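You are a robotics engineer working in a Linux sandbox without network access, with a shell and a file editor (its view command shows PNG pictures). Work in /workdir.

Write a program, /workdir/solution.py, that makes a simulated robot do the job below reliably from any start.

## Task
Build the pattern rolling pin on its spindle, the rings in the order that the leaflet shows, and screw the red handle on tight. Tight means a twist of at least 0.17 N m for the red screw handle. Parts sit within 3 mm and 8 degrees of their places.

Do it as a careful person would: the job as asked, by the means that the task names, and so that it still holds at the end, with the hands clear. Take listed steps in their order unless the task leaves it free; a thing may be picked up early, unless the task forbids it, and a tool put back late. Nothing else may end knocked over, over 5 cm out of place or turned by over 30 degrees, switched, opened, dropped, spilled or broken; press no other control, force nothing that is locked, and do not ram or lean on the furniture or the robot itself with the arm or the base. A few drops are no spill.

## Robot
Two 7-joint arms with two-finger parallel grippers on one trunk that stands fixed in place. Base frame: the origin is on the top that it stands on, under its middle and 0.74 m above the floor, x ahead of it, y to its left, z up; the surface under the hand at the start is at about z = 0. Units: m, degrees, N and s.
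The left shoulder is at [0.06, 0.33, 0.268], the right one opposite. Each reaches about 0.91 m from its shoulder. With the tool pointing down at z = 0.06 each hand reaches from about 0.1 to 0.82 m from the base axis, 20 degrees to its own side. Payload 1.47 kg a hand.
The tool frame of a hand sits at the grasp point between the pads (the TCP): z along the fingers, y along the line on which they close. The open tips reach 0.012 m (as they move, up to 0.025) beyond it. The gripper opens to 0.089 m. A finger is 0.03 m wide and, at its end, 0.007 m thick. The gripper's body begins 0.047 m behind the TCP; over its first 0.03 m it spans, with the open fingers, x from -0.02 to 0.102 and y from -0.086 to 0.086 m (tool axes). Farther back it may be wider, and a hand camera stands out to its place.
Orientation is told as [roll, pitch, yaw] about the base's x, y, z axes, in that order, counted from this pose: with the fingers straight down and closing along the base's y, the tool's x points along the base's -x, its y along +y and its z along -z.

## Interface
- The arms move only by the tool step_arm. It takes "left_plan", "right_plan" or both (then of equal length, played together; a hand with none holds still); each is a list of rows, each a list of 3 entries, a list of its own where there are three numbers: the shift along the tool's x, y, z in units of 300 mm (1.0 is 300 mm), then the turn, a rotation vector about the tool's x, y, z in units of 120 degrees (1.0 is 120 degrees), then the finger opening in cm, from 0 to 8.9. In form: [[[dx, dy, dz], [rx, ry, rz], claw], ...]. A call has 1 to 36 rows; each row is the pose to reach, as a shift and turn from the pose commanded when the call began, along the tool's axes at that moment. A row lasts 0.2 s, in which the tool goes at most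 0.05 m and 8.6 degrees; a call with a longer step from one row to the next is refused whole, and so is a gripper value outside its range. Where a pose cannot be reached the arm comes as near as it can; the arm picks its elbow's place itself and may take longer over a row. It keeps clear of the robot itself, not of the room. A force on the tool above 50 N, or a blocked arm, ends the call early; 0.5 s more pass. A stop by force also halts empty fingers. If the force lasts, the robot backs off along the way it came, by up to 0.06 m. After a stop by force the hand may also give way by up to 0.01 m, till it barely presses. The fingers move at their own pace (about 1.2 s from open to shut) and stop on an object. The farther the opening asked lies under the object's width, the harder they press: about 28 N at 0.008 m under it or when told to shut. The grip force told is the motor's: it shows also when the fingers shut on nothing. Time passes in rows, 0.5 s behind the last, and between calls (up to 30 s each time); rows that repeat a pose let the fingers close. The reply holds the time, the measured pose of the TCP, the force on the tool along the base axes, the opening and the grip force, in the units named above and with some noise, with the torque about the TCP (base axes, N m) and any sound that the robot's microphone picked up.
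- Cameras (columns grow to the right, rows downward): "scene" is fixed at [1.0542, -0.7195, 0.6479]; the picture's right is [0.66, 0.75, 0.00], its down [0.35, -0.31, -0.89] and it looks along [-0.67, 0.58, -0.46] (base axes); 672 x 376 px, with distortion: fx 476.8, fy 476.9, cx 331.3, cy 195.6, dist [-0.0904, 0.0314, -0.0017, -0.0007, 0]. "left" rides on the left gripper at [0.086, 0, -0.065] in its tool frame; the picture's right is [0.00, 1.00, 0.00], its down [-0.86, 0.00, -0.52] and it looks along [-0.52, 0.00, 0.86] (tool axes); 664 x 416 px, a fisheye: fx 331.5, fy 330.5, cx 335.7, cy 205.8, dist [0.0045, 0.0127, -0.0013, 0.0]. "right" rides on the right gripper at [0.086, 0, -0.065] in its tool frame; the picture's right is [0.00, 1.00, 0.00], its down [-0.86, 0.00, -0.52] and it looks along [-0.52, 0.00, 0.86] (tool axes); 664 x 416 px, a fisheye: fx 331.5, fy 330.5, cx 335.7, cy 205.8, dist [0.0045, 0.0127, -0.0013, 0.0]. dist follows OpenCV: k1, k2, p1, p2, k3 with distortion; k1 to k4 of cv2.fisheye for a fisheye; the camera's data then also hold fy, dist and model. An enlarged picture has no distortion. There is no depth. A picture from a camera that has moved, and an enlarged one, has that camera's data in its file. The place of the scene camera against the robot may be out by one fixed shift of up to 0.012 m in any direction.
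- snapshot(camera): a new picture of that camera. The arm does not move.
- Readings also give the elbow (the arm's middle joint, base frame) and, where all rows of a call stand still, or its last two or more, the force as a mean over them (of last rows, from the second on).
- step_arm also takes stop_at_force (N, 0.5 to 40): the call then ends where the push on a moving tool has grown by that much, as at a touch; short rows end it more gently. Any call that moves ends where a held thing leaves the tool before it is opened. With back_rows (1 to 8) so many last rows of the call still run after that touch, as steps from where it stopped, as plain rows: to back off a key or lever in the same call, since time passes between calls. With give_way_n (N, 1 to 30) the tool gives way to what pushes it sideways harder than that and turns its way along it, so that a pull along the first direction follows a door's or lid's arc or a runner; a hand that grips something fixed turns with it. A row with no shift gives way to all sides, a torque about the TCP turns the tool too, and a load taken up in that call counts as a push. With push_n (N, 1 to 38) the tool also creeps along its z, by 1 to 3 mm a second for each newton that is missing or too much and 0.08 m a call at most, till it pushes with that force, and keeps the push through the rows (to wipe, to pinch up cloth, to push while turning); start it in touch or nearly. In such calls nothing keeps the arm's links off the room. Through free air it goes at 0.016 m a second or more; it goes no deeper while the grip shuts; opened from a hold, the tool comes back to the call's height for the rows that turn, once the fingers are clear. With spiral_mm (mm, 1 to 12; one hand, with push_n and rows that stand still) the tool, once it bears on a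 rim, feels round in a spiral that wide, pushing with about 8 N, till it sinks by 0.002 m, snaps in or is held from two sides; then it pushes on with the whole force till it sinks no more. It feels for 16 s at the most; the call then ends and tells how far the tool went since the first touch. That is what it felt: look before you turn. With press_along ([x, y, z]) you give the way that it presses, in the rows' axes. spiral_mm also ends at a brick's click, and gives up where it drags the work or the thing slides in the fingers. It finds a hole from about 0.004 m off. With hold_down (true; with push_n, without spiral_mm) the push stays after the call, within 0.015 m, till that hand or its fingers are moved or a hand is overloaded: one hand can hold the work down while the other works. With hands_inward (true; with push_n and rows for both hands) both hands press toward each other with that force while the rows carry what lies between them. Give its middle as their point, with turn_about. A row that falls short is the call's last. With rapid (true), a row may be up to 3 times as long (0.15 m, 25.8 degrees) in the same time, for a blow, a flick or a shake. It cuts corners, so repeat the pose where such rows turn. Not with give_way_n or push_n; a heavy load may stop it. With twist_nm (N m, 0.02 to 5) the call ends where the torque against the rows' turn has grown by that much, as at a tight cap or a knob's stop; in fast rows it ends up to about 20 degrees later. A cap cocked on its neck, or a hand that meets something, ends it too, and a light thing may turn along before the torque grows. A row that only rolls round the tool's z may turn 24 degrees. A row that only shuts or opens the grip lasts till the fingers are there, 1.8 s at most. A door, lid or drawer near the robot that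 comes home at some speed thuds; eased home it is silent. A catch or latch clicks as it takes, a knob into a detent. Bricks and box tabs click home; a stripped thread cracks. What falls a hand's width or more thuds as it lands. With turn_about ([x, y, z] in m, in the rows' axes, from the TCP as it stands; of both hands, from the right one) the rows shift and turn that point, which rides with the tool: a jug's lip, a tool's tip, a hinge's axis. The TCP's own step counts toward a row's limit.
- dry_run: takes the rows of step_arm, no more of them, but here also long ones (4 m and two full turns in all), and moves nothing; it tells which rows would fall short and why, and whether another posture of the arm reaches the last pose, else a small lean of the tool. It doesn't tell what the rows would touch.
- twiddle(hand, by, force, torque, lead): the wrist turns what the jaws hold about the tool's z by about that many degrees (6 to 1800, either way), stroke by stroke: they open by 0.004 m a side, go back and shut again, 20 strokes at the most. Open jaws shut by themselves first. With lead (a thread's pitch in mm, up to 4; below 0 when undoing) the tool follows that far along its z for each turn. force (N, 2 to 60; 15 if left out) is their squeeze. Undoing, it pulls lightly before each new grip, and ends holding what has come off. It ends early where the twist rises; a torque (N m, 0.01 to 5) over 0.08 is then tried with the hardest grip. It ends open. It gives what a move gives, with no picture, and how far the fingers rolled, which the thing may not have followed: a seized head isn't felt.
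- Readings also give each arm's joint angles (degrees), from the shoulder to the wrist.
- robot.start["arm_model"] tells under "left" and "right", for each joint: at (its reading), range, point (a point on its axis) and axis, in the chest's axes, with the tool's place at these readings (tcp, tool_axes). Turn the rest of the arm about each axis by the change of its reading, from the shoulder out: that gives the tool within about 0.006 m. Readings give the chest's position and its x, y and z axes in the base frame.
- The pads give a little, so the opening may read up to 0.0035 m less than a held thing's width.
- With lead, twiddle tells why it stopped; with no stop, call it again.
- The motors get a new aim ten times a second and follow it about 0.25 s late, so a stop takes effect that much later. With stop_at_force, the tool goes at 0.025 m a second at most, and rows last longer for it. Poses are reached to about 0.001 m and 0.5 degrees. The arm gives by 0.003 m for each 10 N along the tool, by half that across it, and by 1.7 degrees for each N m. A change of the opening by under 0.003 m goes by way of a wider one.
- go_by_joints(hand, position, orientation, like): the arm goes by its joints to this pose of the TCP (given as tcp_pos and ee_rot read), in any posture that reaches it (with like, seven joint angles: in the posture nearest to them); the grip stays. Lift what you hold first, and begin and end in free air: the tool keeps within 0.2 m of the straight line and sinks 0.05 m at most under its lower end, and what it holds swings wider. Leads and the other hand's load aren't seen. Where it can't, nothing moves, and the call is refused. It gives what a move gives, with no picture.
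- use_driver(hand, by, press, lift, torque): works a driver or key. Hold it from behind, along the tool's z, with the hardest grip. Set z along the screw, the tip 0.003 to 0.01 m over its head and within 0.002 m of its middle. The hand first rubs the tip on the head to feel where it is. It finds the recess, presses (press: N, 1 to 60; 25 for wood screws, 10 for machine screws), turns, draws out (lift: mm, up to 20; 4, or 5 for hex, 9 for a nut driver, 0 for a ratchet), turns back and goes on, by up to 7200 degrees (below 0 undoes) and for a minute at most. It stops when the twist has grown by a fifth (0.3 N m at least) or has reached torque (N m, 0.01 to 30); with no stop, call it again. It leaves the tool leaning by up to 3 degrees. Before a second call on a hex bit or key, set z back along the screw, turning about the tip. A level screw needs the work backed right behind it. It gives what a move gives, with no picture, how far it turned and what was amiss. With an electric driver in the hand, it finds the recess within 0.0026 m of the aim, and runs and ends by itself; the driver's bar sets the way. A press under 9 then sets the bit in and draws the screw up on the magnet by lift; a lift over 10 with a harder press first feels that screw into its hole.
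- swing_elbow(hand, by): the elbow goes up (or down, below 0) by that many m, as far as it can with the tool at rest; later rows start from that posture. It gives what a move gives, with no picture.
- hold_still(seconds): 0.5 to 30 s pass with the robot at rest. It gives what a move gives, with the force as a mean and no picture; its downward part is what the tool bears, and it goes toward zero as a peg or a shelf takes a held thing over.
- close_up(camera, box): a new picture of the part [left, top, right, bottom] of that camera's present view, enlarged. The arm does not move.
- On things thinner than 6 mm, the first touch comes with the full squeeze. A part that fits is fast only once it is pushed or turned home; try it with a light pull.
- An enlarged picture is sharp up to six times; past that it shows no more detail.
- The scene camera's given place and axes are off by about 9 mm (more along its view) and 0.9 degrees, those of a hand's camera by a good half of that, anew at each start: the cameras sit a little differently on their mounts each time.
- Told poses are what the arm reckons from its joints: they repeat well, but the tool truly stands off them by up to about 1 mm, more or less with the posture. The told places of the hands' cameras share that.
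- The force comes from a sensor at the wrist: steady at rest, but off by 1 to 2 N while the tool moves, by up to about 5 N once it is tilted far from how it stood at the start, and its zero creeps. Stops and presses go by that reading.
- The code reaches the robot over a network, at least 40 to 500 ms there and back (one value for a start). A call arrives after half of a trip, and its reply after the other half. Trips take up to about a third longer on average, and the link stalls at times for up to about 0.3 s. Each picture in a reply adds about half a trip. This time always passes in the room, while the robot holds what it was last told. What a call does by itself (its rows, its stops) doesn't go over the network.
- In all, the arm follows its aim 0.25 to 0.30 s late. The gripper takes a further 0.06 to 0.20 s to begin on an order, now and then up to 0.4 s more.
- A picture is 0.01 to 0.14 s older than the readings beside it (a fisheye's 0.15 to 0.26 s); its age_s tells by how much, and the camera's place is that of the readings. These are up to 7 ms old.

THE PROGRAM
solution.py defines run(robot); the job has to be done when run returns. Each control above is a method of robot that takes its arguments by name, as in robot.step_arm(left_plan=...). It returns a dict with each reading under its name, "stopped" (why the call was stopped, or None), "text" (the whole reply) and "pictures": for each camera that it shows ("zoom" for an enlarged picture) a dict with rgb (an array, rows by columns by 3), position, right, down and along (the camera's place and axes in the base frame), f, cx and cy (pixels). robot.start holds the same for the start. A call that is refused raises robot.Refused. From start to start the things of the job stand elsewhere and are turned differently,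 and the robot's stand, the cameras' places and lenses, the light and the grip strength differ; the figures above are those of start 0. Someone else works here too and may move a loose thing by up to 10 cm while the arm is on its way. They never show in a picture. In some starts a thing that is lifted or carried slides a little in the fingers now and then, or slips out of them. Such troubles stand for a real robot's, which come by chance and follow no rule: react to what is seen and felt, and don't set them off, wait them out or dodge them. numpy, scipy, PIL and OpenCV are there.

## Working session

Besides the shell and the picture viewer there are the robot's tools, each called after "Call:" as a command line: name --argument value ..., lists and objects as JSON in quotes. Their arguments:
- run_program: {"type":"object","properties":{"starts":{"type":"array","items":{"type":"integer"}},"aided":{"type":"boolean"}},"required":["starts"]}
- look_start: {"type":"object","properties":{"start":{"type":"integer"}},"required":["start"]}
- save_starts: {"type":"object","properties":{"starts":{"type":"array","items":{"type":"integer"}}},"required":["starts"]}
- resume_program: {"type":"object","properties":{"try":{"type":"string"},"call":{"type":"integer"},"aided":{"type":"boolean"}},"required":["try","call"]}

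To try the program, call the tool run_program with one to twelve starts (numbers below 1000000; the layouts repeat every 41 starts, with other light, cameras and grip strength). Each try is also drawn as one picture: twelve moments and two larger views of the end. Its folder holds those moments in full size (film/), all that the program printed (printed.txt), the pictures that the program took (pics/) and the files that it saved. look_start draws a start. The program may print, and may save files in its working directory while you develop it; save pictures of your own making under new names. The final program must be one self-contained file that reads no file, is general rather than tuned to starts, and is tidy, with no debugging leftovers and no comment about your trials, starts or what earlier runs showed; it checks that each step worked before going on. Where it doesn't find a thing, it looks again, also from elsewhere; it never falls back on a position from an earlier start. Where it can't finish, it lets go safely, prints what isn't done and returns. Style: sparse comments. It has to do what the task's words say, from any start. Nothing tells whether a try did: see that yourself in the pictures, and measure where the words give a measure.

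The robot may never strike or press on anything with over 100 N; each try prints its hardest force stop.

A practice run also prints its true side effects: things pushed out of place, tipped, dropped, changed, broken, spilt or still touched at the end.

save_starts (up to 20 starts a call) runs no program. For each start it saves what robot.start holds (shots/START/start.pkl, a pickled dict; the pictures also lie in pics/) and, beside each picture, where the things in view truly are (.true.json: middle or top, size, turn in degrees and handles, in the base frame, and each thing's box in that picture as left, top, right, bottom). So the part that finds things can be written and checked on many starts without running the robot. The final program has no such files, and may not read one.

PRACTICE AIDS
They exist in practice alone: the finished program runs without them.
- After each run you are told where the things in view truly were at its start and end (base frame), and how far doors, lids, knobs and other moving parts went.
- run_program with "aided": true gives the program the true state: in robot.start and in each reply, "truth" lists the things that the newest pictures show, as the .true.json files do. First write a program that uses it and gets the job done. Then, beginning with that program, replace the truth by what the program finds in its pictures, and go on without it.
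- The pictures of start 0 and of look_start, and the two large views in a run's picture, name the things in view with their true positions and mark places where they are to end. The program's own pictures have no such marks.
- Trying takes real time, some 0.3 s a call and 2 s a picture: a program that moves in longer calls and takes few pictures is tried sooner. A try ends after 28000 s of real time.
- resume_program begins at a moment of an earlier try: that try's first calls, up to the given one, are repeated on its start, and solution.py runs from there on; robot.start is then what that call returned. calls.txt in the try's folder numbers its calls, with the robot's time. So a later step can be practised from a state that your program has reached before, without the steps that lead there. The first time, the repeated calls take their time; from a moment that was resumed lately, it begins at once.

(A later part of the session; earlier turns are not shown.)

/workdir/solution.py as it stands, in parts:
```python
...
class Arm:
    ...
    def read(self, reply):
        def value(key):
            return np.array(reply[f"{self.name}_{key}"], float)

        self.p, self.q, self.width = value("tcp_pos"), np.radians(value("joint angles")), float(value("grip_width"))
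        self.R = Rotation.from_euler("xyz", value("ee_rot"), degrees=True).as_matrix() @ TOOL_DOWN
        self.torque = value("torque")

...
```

Call:
run_program --starts '[683726,18456,902302,126452,626709,892023,386005,558807,752890,124079,963250,353525]'

```text
start 683726: the program ran to its end; ended at 654 s after 353 calls; force stops 0; side effects: none; picture: runs/039_start683726/film.png
truly, at the start (base frame, m): green leaf ring middle [0.425, 0.079, 0.009], turned -100.0 degrees; white spacer middle [0.391, 0.347, 0.005], turned -54.0 degrees; yellow dot ring middle [0.407, 0.229, 0.009], turned -167.0 degrees; white spacer middle [0.011, 0.09, 0.005], turned 26.0 degrees; red diamond ring middle [0.109, 0.184, 0.009], turned 74.0 degrees; white spacer middle [0.284, 0.32, 0.005], turned 30.0 degrees; blue stripe ring middle [0.284, 0.405, 0.009], turned -133.0 degrees; white spacer middle [0.239, 0.043, 0.005], turned 103.0 degrees; brown cross ring middle [0.224, -0.107, 0.009], turned -133.0 degrees; wooden end disc middle [0.103, 0.097, 0.005], turned 116.0 degrees; red screw handle middle [0.45, 0.0, 0.028], turned -57.0 degrees; square spindle middle [0.23, 0.2, 0.123], turned -90.0 degrees; pin leaflet middle [0.605, -0.052, 0.133], turned -83.0 degrees
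truly, at the end (base frame, m): green leaf ring middle [0.23, 0.2, 0.086], turned -90.0 degrees; white spacer middle [0.23, 0.199, 0.156], turned -90.0 degrees; yellow dot ring middle [0.23, 0.2, 0.114], turned -179.0 degrees; red diamond ring middle [0.23, 0.2, 0.142], turned 87.0 degrees; white spacer middle [0.23, 0.2, 0.128], turned 0.0 degrees; blue stripe ring middle [0.23, 0.199, 0.17], turned -90.0 degrees; white spacer middle [0.23, 0.2, 0.1], turned 90.0 degrees; brown cross ring middle [0.23, 0.199, 0.198], turned -92.0 degrees; wooden end disc middle [0.23, 0.199, 0.212], turned 90.0 degrees; red screw handle middle [0.23, 0.2, 0.244], turned -30.0 degrees
The leaflet's order: green, spacer, yellow, spacer, red, spacer, blue, spacer, brown, disc, handle
The rolling pin is built and its handle is tight.

start 18456: the program ran to its end; ended at 548 s after 281 calls; force stops 0; side effects: none; picture: runs/039_start18456/film.png
truly, at the start (base frame, m): green leaf ring middle [0.21, -0.081, 0.009], turned 77.0 degrees; white spacer middle [0.463, 0.055, 0.005], turned -50.0 degrees; yellow dot ring middle [0.652, -0.025, 0.009], turned 130.0 degrees; white spacer middle [0.856, -0.139, 0.005], turned -60.0 degrees; red diamond ring middle [0.458, 0.159, 0.009], turned -86.0 degrees; white spacer middle [0.37, -0.195, 0.005], turned -126.0 degrees; blue stripe ring middle [0.45, -0.169, 0.009], turned -119.0 degrees; white spacer middle [0.75, -0.025, 0.005], turned -3.0 degrees; brown cross ring middle [0.304, 0.103, 0.009], turned -6.0 degrees; wooden end disc middle [0.37, 0.021, 0.005], turned -154.0 degrees; red screw handle middle [0.601, -0.139, 0.028], turned -100.0 degrees; square spindle middle [0.5, -0.07, 0.123], turned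 0.0 degrees
truly, at the end (base frame, m): green leaf ring middle [0.5, -0.07, 0.086], turned 89.0 degrees; white spacer middle [0.5, -0.07, 0.128], turned -92.0 degrees; yellow dot ring middle [0.5, -0.07, 0.114], turned 178.0 degrees; white spacer middle [0.5, -0.07, 0.184], turned 1.0 degrees; red diamond ring middle [0.5, -0.07, 0.142], turned -92.0 degrees; white spacer middle [0.5, -0.07, 0.1], turned -91.0 degrees; blue stripe ring middle [0.5, -0.07, 0.17], turned -91.0 degrees; white spacer middle [0.5, -0.07, 0.156], turned 88.0 degrees; brown cross ring middle [0.5, -0.07, 0.198], turned -1.0 degrees; wooden end disc middle [0.5, -0.07, 0.212], turned 180.0 degrees; red screw handle middle [0.5, -0.07, 0.244], turned -120.0 degrees
The leaflet's order: green, spacer, yellow, spacer, red, spacer, blue, spacer, brown, disc, handle
The rolling pin is built and its handle is tight.

start 902302: the program ran to its end; ended at 595 s after 304 calls; force stops 0; side effects: none; picture: runs/039_start902302/film.png
truly, at the start (base frame, m): green leaf ring middle [0.267, 0.06, 0.009], turned 46.0 degrees; white spacer middle [0.398, 0.028, 0.005], turned 70.0 degrees; yellow dot ring middle [0.549, 0.147, 0.009], turned 115.0 degrees; white spacer middle [0.693, -0.096, 0.005], turned 94.0 degrees; red diamond ring middle [0.413, -0.23, 0.009], turned -102.0 degrees; white spacer middle [0.602, -0.001, 0.005], turned -73.0 degrees; blue stripe ring middle [0.57, -0.194, 0.009], turned 59.0 degrees; white spacer middle [0.677, -0.013, 0.005], turned -167.0 degrees; brown cross ring middle [0.338, -0.048, 0.009], turned 163.0 degrees; wooden end disc middle [0.728, -0.242, 0.005], turned 119.0 degrees; red screw handle middle [0.779, -0.051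, 0.028], turned 88.0 degrees; square spindle middle [0.5, -0.07, 0.123], turned 0.0 degrees
truly, at the end (base frame, m): green leaf ring middle [0.501, -0.07, 0.086], turned 0.0 degrees; white spacer middle [0.501, -0.07, 0.1], turned 90.0 degrees; yellow dot ring middle [0.501, -0.07, 0.114], turned 88.0 degrees; white spacer middle [0.5, -0.07, 0.128], turned 90.0 degrees; red diamond ring middle [0.5, -0.07, 0.142], turned -90.0 degrees; white spacer middle [0.5, -0.07, 0.156], turned 0.0 degrees; blue stripe ring middle [0.5, -0.07, 0.17], turned 90.0 degrees; white spacer middle [0.5, -0.07, 0.184], turned 180.0 degrees; brown cross ring middle [0.5, -0.07, 0.198], turned 180.0 degrees; wooden end disc middle [0.5, -0.07, 0.212], turned 179.0 degrees; red screw handle middle [0.5, -0.07, 0.244], turned 154.0 degrees
The leaflet's order: green, spacer, yellow, spacer, red, spacer, blue, spacer, brown, disc, handle
The brown part: the fingers did not get it.
The rolling pin is built and its handle is tight.

start 126452: the program ran to its end; ended at 542 s after 275 calls; force stops 0; side effects: none; picture: runs/039_start126452/film.png
truly, at the start (base frame, m): green leaf ring middle [0.264, -0.245, 0.009], turned 55.0 degrees; white spacer middle [0.263, -0.014, 0.005], turned 130.0 degrees; yellow dot ring middle [0.311, 0.097, 0.009], turned 108.0 degrees; white spacer middle [0.687, -0.018, 0.005], turned -18.0 degrees; red diamond ring middle [0.561, -0.048, 0.009], turned -37.0 degrees; white spacer middle [0.348, -0.17, 0.005], turned -97.0 degrees; blue stripe ring middle [0.492, 0.103, 0.009], turned -135.0 degrees; white spacer middle [0.654, -0.106, 0.005], turned 163.0 degrees; brown cross ring middle [0.207, -0.11, 0.009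], turned -17.0 degrees; wooden end disc middle [0.601, 0.064, 0.005], turned 159.0 degrees; red screw handle middle [0.43, -0.158, 0.028], turned 121.0 degrees; square spindle middle [0.4, -0.07, 0.123], turned 0.0 degrees; pin leaflet middle [0.606, 0.332, 0.133], turned -2.0 degrees
truly, at the end (base frame, m): green leaf ring middle [0.4, -0.07, 0.086], turned 90.0 degrees; white spacer middle [0.4, -0.071, 0.1], turned 89.0 degrees; yellow dot ring middle [0.4, -0.071, 0.114], turned 89.0 degrees; white spacer middle [0.4, -0.07, 0.184], turned 0.0 degrees; red diamond ring middle [0.4, -0.071, 0.142], turned -1.0 degrees; white spacer middle [0.4, -0.07, 0.128], turned -91.0 degrees; blue stripe ring middle [0.4, -0.07, 0.17], turned -180.0 degrees; white spacer middle [0.4, -0.07, 0.156], turned 179.0 degrees; brown cross ring middle [0.4, -0.07, 0.198], turned -2.0 degrees; wooden end disc middle [0.4, -0.07, 0.212], turned 177.0 degrees; red screw handle middle [0.4, -0.07, 0.244], turned 139.0 degrees; pin leaflet middle [0.606, 0.332, 0.133], turned -2.0 degrees
The leaflet's order: green, spacer, yellow, spacer, red, spacer, blue, spacer, brown, disc, handle
The rolling pin is built and its handle is tight.

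start 626709: the program ran to its end; ended at 658 s after 355 calls; force stops 0; side effects: none; picture: runs/039_start626709/film.png
truly, at the start (base frame, m): green leaf ring middle [0.072, 0.169, 0.009], turned 98.0 degrees; white spacer middle [0.193, 0.189, 0.005], turned 75.0 degrees; yellow dot ring middle [0.175, -0.252, 0.009], turned -172.0 degrees; white spacer middle [0.275, -0.096, 0.005], turned 90.0 degrees; red diamond ring middle [0.132, 0.057, 0.009], turned -37.0 degrees; white spacer middle [0.173, 0.379, 0.005], turned -139.0 degrees; blue stripe ring middle [0.291, 0.177, 0.009], turned 43.0 degrees; white spacer middle [0.387, -0.095, 0.005], turned -157.0 degrees; brown cross ring middle [0.324, -0.182, 0.009], turned -48.0 degrees; wooden end disc middle [0.324, 0.055, 0.005], turned -147.0 degrees; red screw handle middle [0.119, -0.092, 0.028], turned -28.0 degrees; square spindle middle [0.23, 0.05, 0.123], turned -90.0 degrees; pin leaflet middle [0.593, -0.226, 0.133], turned -89.0 degrees
truly, at the end (base frame, m): green leaf ring middle [0.231, 0.05, 0.086], turned 90.0 degrees; yellow dot ring middle [0.231, 0.05, 0.114], turned -1.0 degrees; red diamond ring middle [0.23, 0.05, 0.142], turned -90.0 degrees; white spacer middle [0.23, 0.05, 0.184], turned -179.0 degrees; blue stripe ring middle [0.231, 0.05, 0.17], turned 0.0 degrees; brown cross ring middle [0.23, 0.05, 0.198], turned 1.0 degrees; wooden end disc middle [0.23, 0.05, 0.212], turned 178.0 degrees; red screw handle middle [0.23, 0.05, 0.244], turned -32.0 degrees
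The leaflet's order: green, spacer, yellow, spacer, red, spacer, blue, spacer, brown, disc, handle
The yellow part: the fingers did not get it.
The rolling pin is built and its handle is tight.

start 892023: the program ran to its end; ended at 627 s after 284 calls; force stops 0; side effects: none; picture: runs/039_start892023/film.png
truly, at the start (base frame, m): green leaf ring middle [0.239, 0.161, 0.009], turned 28.0 degrees; white spacer middle [0.413, -0.273, 0.005], turned -111.0 degrees; yellow dot ring middle [0.664, -0.031, 0.009], turned 109.0 degrees; white spacer middle [0.603, -0.128, 0.005], turned 131.0 degrees; red diamond ring middle [0.436, -0.195, 0.009], turned -172.0 degrees; white spacer middle [0.147, -0.178, 0.005], turned 75.0 degrees; blue stripe ring middle [0.235, 0.012, 0.009], turned -113.0 degrees; white spacer middle [0.489, -0.02, 0.005], turned 56.0 degrees; brown cross ring middle [0.399, 0.134, 0.009], turned 132.0 degrees; wooden end disc middle [0.303, -0.159, 0.005], turned 118.0 degrees; red screw handle middle [0.392, 0.026, 0.028], turned -73.0 degrees; square spindle middle [0.4, -0.07, 0.123], turned 0.0 degrees; pin leaflet middle [0.553, 0.355, 0.133], turned 0.0 degrees
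truly, at the end (base frame, m): green leaf ring middle [0.4, -0.07, 0.086], turned -4.0 degrees; white spacer middle [0.4, -0.07, 0.1], turned -90.0 degrees; yellow dot ring middle [0.4, -0.071, 0.114], turned 89.0 degrees; white spacer middle [0.4, -0.071, 0.128], turned 179.0 degrees; red diamond ring middle [0.4, -0.071, 0.142], turned -91.0 degrees; white spacer middle [0.4, -0.07, 0.184], turned 179.0 degrees; blue stripe ring middle [0.4, -0.071, 0.17], turned 179.0 degrees; white spacer middle [0.4, -0.071, 0.156], turned 89.0 degrees; brown cross ring middle [0.4, -0.07, 0.198], turned 88.0 degrees; wooden end disc middle [0.4, -0.07, 0.212], turned 179.0 degrees; red screw handle middle [0.4, -0.07, 0.244], turned -130.0 degrees
The leaflet's order: green, spacer, yellow, spacer, red, spacer, blue, spacer, brown, disc, handle
The rolling pin is built and its handle is tight.

start 386005: the program ran to its end; ended at 594 s after 290 calls; force stops 0; side effects: none; picture: runs/039_start386005/film.png
truly, at the start (base frame, m): green leaf ring middle [0.434, -0.156, 0.009], turned 56.0 degrees; white spacer middle [0.333, 0.09, 0.005], turned 120.0 degrees; yellow dot ring middle [0.314, -0.174, 0.009], turned -6.0 degrees; white spacer middle [0.681, -0.097, 0.005], turned -58.0 degrees; red diamond ring middle [0.611, 0.176, 0.009], turned 120.0 degrees; white spacer middle [0.145, -0.013, 0.005], turned 15.0 degrees; blue stripe ring middle [0.219, -0.248, 0.009], turned 40.0 degrees; white spacer middle [0.559, -0.008, 0.005], turned 6.0 degrees; brown cross ring middle [0.538, -0.175, 0.009], turned -142.0 degrees; wooden end disc middle [0.229, 0.059, 0.005], turned 155.0 degrees; red screw handle middle [0.591, -0.103, 0.028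], turned -63.0 degrees; square spindle middle [0.4, -0.07, 0.123], turned 0.0 degrees
truly, at the end (base frame, m): green leaf ring middle [0.4, -0.071, 0.086], turned 91.0 degrees; yellow dot ring middle [0.4, -0.07, 0.114], turned 1.0 degrees; red diamond ring middle [0.4, -0.07, 0.142], turned 91.0 degrees; blue stripe ring middle [0.4, -0.071, 0.17], turned 179.0 degrees; white spacer middle [0.4, -0.07, 0.156], turned -1.0 degrees; brown cross ring middle [0.4, -0.07, 0.198], turned -92.0 degrees; wooden end disc middle [0.4, -0.07, 0.212], turned 88.0 degrees; red screw handle middle [0.4, -0.071, 0.244], turned -121.0 degrees
The leaflet's order: green, spacer, yellow, spacer, red, spacer, blue, spacer, brown, disc, handle
The rolling pin is built and its handle is tight.

start 558807: the program ran to its end; ended at 533 s after 257 calls; force stops 0; side effects: none; picture: runs/039_start558807/film.png
truly, at the start (base frame, m): green leaf ring middle [0.204, -0.153, 0.009], turned 137.0 degrees; white spacer middle [0.21, 0.041, 0.005], turned 146.0 degrees; yellow dot ring middle [0.531, 0.027, 0.009], turned 0.0 degrees; white spacer middle [0.264, -0.049, 0.005], turned 176.0 degrees; red diamond ring middle [0.492, -0.286, 0.009], turned -109.0 degrees; white spacer middle [0.424, -0.181, 0.005], turned 109.0 degrees; blue stripe ring middle [0.301, -0.184, 0.009], turned 7.0 degrees; white spacer middle [0.7, -0.03, 0.005], turned -127.0 degrees; brown cross ring middle [0.31, 0.136, 0.009], turned -176.0 degrees; wooden end disc middle [0.577, -0.119, 0.005], turned 44.0 degrees; red screw handle middle [0.573, -0.215, 0.028], turned 122.0 degrees; square spindle middle [0.4, -0.07, 0.123], turned 0.0 degrees; pin leaflet middle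 [0.598, 0.315, 0.133], turned 1.0 degrees
truly, at the end (base frame, m): green leaf ring middle [0.4, -0.07, 0.086], turned 86.0 degrees; white spacer middle [0.4, -0.071, 0.128], turned 90.0 degrees; yellow dot ring middle [0.4, -0.07, 0.114], turned -2.0 degrees; white spacer middle [0.4, -0.07, 0.1], turned -180.0 degrees; red diamond ring middle [0.4, -0.071, 0.142], turned 0.0 degrees; white spacer middle [0.4, -0.071, 0.156], turned 90.0 degrees; blue stripe ring middle [0.4, -0.071, 0.17], turned 0.0 degrees; white spacer middle [0.401, -0.07, 0.184], turned -90.0 degrees; brown cross ring middle [0.4, -0.07, 0.198], turned 179.0 degrees; wooden end disc middle [0.4, -0.07, 0.212], turned 89.0 degrees; red screw handle middle [0.4, -0.07, 0.244], turned 151.0 degrees; pin leaflet middle [0.598, 0.315, 0.133], turned 1.0 degrees
The leaflet's order: green, spacer, yellow, spacer, red, spacer, blue, spacer, brown, disc, handle
The rolling pin is built and its handle is tight.

start 752890: the program ran to its end; ended at 616 s after 309 calls; force stops 0; side effects: none; picture: runs/039_start752890/film.png
truly, at the start (base frame, m): green leaf ring middle [0.258, 0.084, 0.009], turned 110.0 degrees; white spacer middle [0.395, -0.017, 0.005], turned -153.0 degrees; yellow dot ring middle [0.579, -0.144, 0.009], turned -52.0 degrees; white spacer middle [0.825, 0.102, 0.005], turned 169.0 degrees; red diamond ring middle [0.847, -0.072, 0.009], turned 28.0 degrees; white spacer middle [0.61, 0.078, 0.005], turned 3.0 degrees; blue stripe ring middle [0.316, -0.11, 0.009], turned -177.0 degrees; white spacer middle [0.361, 0.115, 0.005], turned -120.0 degrees; brown cross ring middle [0.701, 0.071, 0.009], turned 112.0 degrees; wooden end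 disc middle [0.538, 0.042, 0.005], turned -105.0 degrees; red screw handle middle [0.601, -0.029, 0.028], turned -157.0 degrees; square spindle middle [0.5, -0.07, 0.123], turned 0.0 degrees; pin leaflet middle [0.666, 0.299, 0.133], turned 0.0 degrees
truly, at the end (base frame, m): green leaf ring middle [0.5, -0.07, 0.086], turned 90.0 degrees; yellow dot ring middle [0.5, -0.07, 0.114], turned -1.0 degrees; white spacer middle [0.5, -0.07, 0.184], turned 89.0 degrees; red diamond ring middle [0.5, -0.07, 0.142], turned 90.0 degrees; blue stripe ring middle [0.5, -0.07, 0.17], turned 176.0 degrees; brown cross ring middle [0.5, -0.07, 0.198], turned 179.0 degrees; wooden end disc middle [0.5, -0.07, 0.212], turned 177.0 degrees; red screw handle middle [0.5, -0.07, 0.244], turned 149.0 degrees
The leaflet's order: green, spacer, yellow, spacer, red, spacer, blue, spacer, brown, disc, handle
The rolling pin is built and its handle is tight.

start 124079: the program ran to its end; ended at 577 s after 297 calls; force stops 0; side effects: none; picture: runs/039_start124079/film.png
truly, at the start (base frame, m): green leaf ring middle [0.298, -0.065, 0.009], turned -81.0 degrees; white spacer middle [0.311, 0.093, 0.005], turned -14.0 degrees; yellow dot ring middle [0.632, -0.048, 0.009], turned -110.0 degrees; white spacer middle [0.649, -0.126, 0.005], turned -48.0 degrees; red diamond ring middle [0.685, 0.066, 0.009], turned -118.0 degrees; white spacer middle [0.4, -0.165, 0.005], turned 121.0 degrees; blue stripe ring middle [0.204, -0.187, 0.009], turned 42.0 degrees; white spacer middle [0.568, -0.149, 0.005], turned -176.0 degrees; brown cross ring middle [0.431, 0.073, 0.009], turned -16.0 degrees; wooden end disc middle [0.804, -0.096, 0.005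], turned -103.0 degrees; red screw handle middle [0.616, 0.118, 0.028], turned -165.0 degrees; square spindle middle [0.5, -0.07, 0.123], turned 0.0 degrees
truly, at the end (base frame, m): green leaf ring middle [0.501, -0.07, 0.086], turned -91.0 degrees; white spacer middle [0.5, -0.071, 0.128], turned -90.0 degrees; yellow dot ring middle [0.5, -0.071, 0.114], turned -90.0 degrees; white spacer middle [0.5, -0.07, 0.156], turned 0.0 degrees; red diamond ring middle [0.5, -0.07, 0.142], turned 178.0 degrees; white spacer middle [0.5, -0.071, 0.1], turned 180.0 degrees; blue stripe ring middle [0.5, -0.07, 0.17], turned -91.0 degrees; white spacer middle [0.501, -0.07, 0.184], turned 179.0 degrees; brown cross ring middle [0.501, -0.07, 0.198], turned -1.0 degrees; wooden end disc middle [0.5, -0.07, 0.212], turned -94.0 degrees; red screw handle middle [0.5, -0.07, 0.244], turned 153.0 degrees
The leaflet's order: green, spacer, yellow, spacer, red, spacer, blue, spacer, brown, disc, handle
The rolling pin is built and its handle is tight.

start 963250: the program ran to its end; ended at 518 s after 260 calls; force stops 0; side effects: none; picture: runs/039_start963250/film.png
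truly, at the start (base frame, m): green leaf ring middle [0.259, -0.272, 0.009], turned 78.0 degrees; white spacer middle [0.224, -0.096, 0.005], turned 117.0 degrees; yellow dot ring middle [0.377, -0.223, 0.009], turned 9.0 degrees; white spacer middle [0.479, -0.15, 0.005], turned 53.0 degrees; red diamond ring middle [0.309, 0.111, 0.009], turned 156.0 degrees; white spacer middle [0.174, 0.056, 0.005], turned 85.0 degrees; blue stripe ring middle [0.218, 0.148, 0.009], turned 88.0 degrees; white spacer middle [0.578, -0.064, 0.005], turned 87.0 degrees; brown cross ring middle [0.273, -0.013, 0.009], turned -138.0 degrees; wooden end disc middle [0.504, -0.06, 0.005], turned 97.0 degrees; red screw handle middle [0.445, 0.04, 0.028], turned -147.0 degrees; square spindle middle [0.4, -0.07, 0.123], turned 0.0 degrees; pin leaflet middle [0.553, 0.33, 0.133], turned -3.0 degrees
truly, at the end (base frame, m): green leaf ring middle [0.4, -0.07, 0.086], turned -91.0 degrees; white spacer middle [0.399, -0.07, 0.128], turned 89.0 degrees; yellow dot ring middle [0.399, -0.07, 0.114], turned -1.0 degrees; white spacer middle [0.4, -0.07, 0.156], turned 90.0 degrees; red diamond ring middle [0.4, -0.07, 0.142], turned 90.0 degrees; white spacer middle [0.4, -0.07, 0.1], turned 89.0 degrees; blue stripe ring middle [0.4, -0.07, 0.17], turned 89.0 degrees; white spacer middle [0.4, -0.07, 0.184], turned 88.0 degrees; brown cross ring middle [0.4, -0.07, 0.198], turned 180.0 degrees; wooden end disc middle [0.4, -0.07, 0.212], turned 89.0 degrees; red screw handle middle [0.4, -0.07, 0.244], turned 151.0 degrees; pin leaflet middle [0.553, 0.33, 0.133], turned -3.0 degrees
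The leaflet's order: green, spacer, yellow, spacer, red, spacer, blue, spacer, brown, disc, handle
The rolling pin is built and its handle is tight.

start 353525: the program ran to its end; ended at 683 s after 309 calls; force stops 0; side effects: none; picture: runs/039_start353525/film.png
truly, at the start (base frame, m): green leaf ring middle [0.457, 0.225, 0.009], turned 40.0 degrees; white spacer middle [0.442, 0.086, 0.005], turned 144.0 degrees; yellow dot ring middle [0.326, -0.06, 0.009], turned -172.0 degrees; white spacer middle [0.292, -0.18, 0.005], turned 25.0 degrees; red diamond ring middle [0.228, 0.173, 0.009], turned -5.0 degrees; white spacer middle [0.242, -0.111, 0.005], turned -3.0 degrees; blue stripe ring middle [0.151, -0.051, 0.009], turned 128.0 degrees; white spacer middle [0.171, -0.242, 0.005], turned -163.0 degrees; brown cross ring middle [0.347, 0.039, 0.009], turned -124.0 degrees; wooden end disc middle [0.357, -0.268, 0.005], turned 121.0 degrees; red screw handle middle [0.237, -0.27, 0.028], turned -13.0 degrees; square spindle middle [0.23, 0.05, 0.123], turned -90.0 degrees; pin leaflet middle [0.566, -0.281, 0.133], turned -95.0 degrees
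truly, at the end (base frame, m): green leaf ring middle [0.23, 0.051, 0.086], turned 88.0 degrees; white spacer middle [0.23, 0.05, 0.156], turned -180.0 degrees; yellow dot ring middle [0.23, 0.051, 0.114], turned 180.0 degrees; white spacer middle [0.23, 0.051, 0.128], turned 90.0 degrees; red diamond ring middle [0.23, 0.05, 0.142], turned 0.0 degrees; white spacer middle [0.23, 0.051, 0.1], turned 0.0 degrees; blue stripe ring middle [0.23, 0.05, 0.17], turned 90.0 degrees; white spacer middle [0.23, 0.051, 0.184], turned 90.0 degrees; brown cross ring middle [0.23, 0.05, 0.198], turned -91.0 degrees; wooden end disc middle [0.23, 0.051, 0.212], turned 180.0 degrees; red screw handle middle [0.23, 0.05, 0.244], turned 147.0 degrees
The leaflet's order: green, spacer, yellow, spacer, red, spacer, blue, spacer, brown, disc, handle
The spacer part: the fingers did not get it.
The rolling pin is built and its handle is tight.
```

```bash
cd /workdir && cmp solution.py /tmp/final_v2.py && echo same && wc -l solution.py && python3 -c "import ast;ast.parse(open('solution.py').read());print('parses')" && grep -nE "open\(|pickle|truth|imwrite|\.save\(|np\.load|import " solution.py; grep -nE "#" solution.py | head -60; grep -n "print(" solution.py
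```

```text
same
1789 solution.py
parses
2:from collections import Counter
3:from contextlib import nullcontext, suppress
4:from functools import cached_property
6:import cv2
7:import numpy as np
8:from scipy import ndimage, optimize
9:from scipy.spatial.transform import Rotation
16:SIZES = {"spacer": (0.018, 0.010), "disc": (0.024, 0.010), "handle": (0.012, 0.055)}  # radius, height
19:PLATE, BLOCK = (0.06, 0.045, 0.0115), (0.0327, 0.0327, 0.053)  # half length, half width, top
26:TOPPLING = np.radians(55)  # a ring that is let go at this slant falls flat
41:# ---------------------------------------------------------------- geometry
119:# ---------------------------------------------------------------- the robot's body and the room
302:        for x, y, _ in self.shoulders:  # an arm's flange, its column and its plugs
319:# ---------------------------------------------------------------- moving an arm
389:        Q = Q[self.kin.frames(Q)[0][3][:, 0] > self.kin.shoulder[0] - 0.22]  # no reaching round behind the mast
537:# ---------------------------------------------------------------- pictures
698:# ---------------------------------------------------------------- the leaflet, the wall and the spindle
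814:# ---------------------------------------------------------------- finding the parts
818:BARE = [(-0.26, -0.07, -0.25), (-0.26, -0.07, -0.8), (0.2, -0.33, -0.03)]  # table, shaded table, wood
1046:# ---------------------------------------------------------------- a hand with its camera
1162:# ---------------------------------------------------------------- looking about
1171:        self.sought = None  # a kind of part that may have rolled on to its edge
1387:# ---------------------------------------------------------------- the job
1437:        if part.on_edge and part.axes[:, 2] @ hand.R[:, 2] > 0:  # either face may go down
1653:        leeway = 0.004 + 0.03 * (SHOULDER_Z - spindle.level)  # seen from above, heights are less sure far down
1302:                print(f"Looking round: {trouble}.")
1340:                print(f"Looking at the spindle: {trouble}.")
1379:                print(f"Reading the leaflet: {trouble}.")
1550:                print(f"Making room: {trouble}.")
1678:                print(f"The {kind} part: {trouble}.")
1738:                print(f"The handle: {trouble}.")
1760:                print(f"Standing clear: {trouble}.")
1772:            print("Some parts have not been seen yet.")
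1774:        print("The leaflet's order:", ", ".join(order))
1786:        print("The rolling pin is built and its handle is tight.")
1788:        print(f"Not done: {reason}. Not fitted: {', '.join(job.needed.elements())}.")
```

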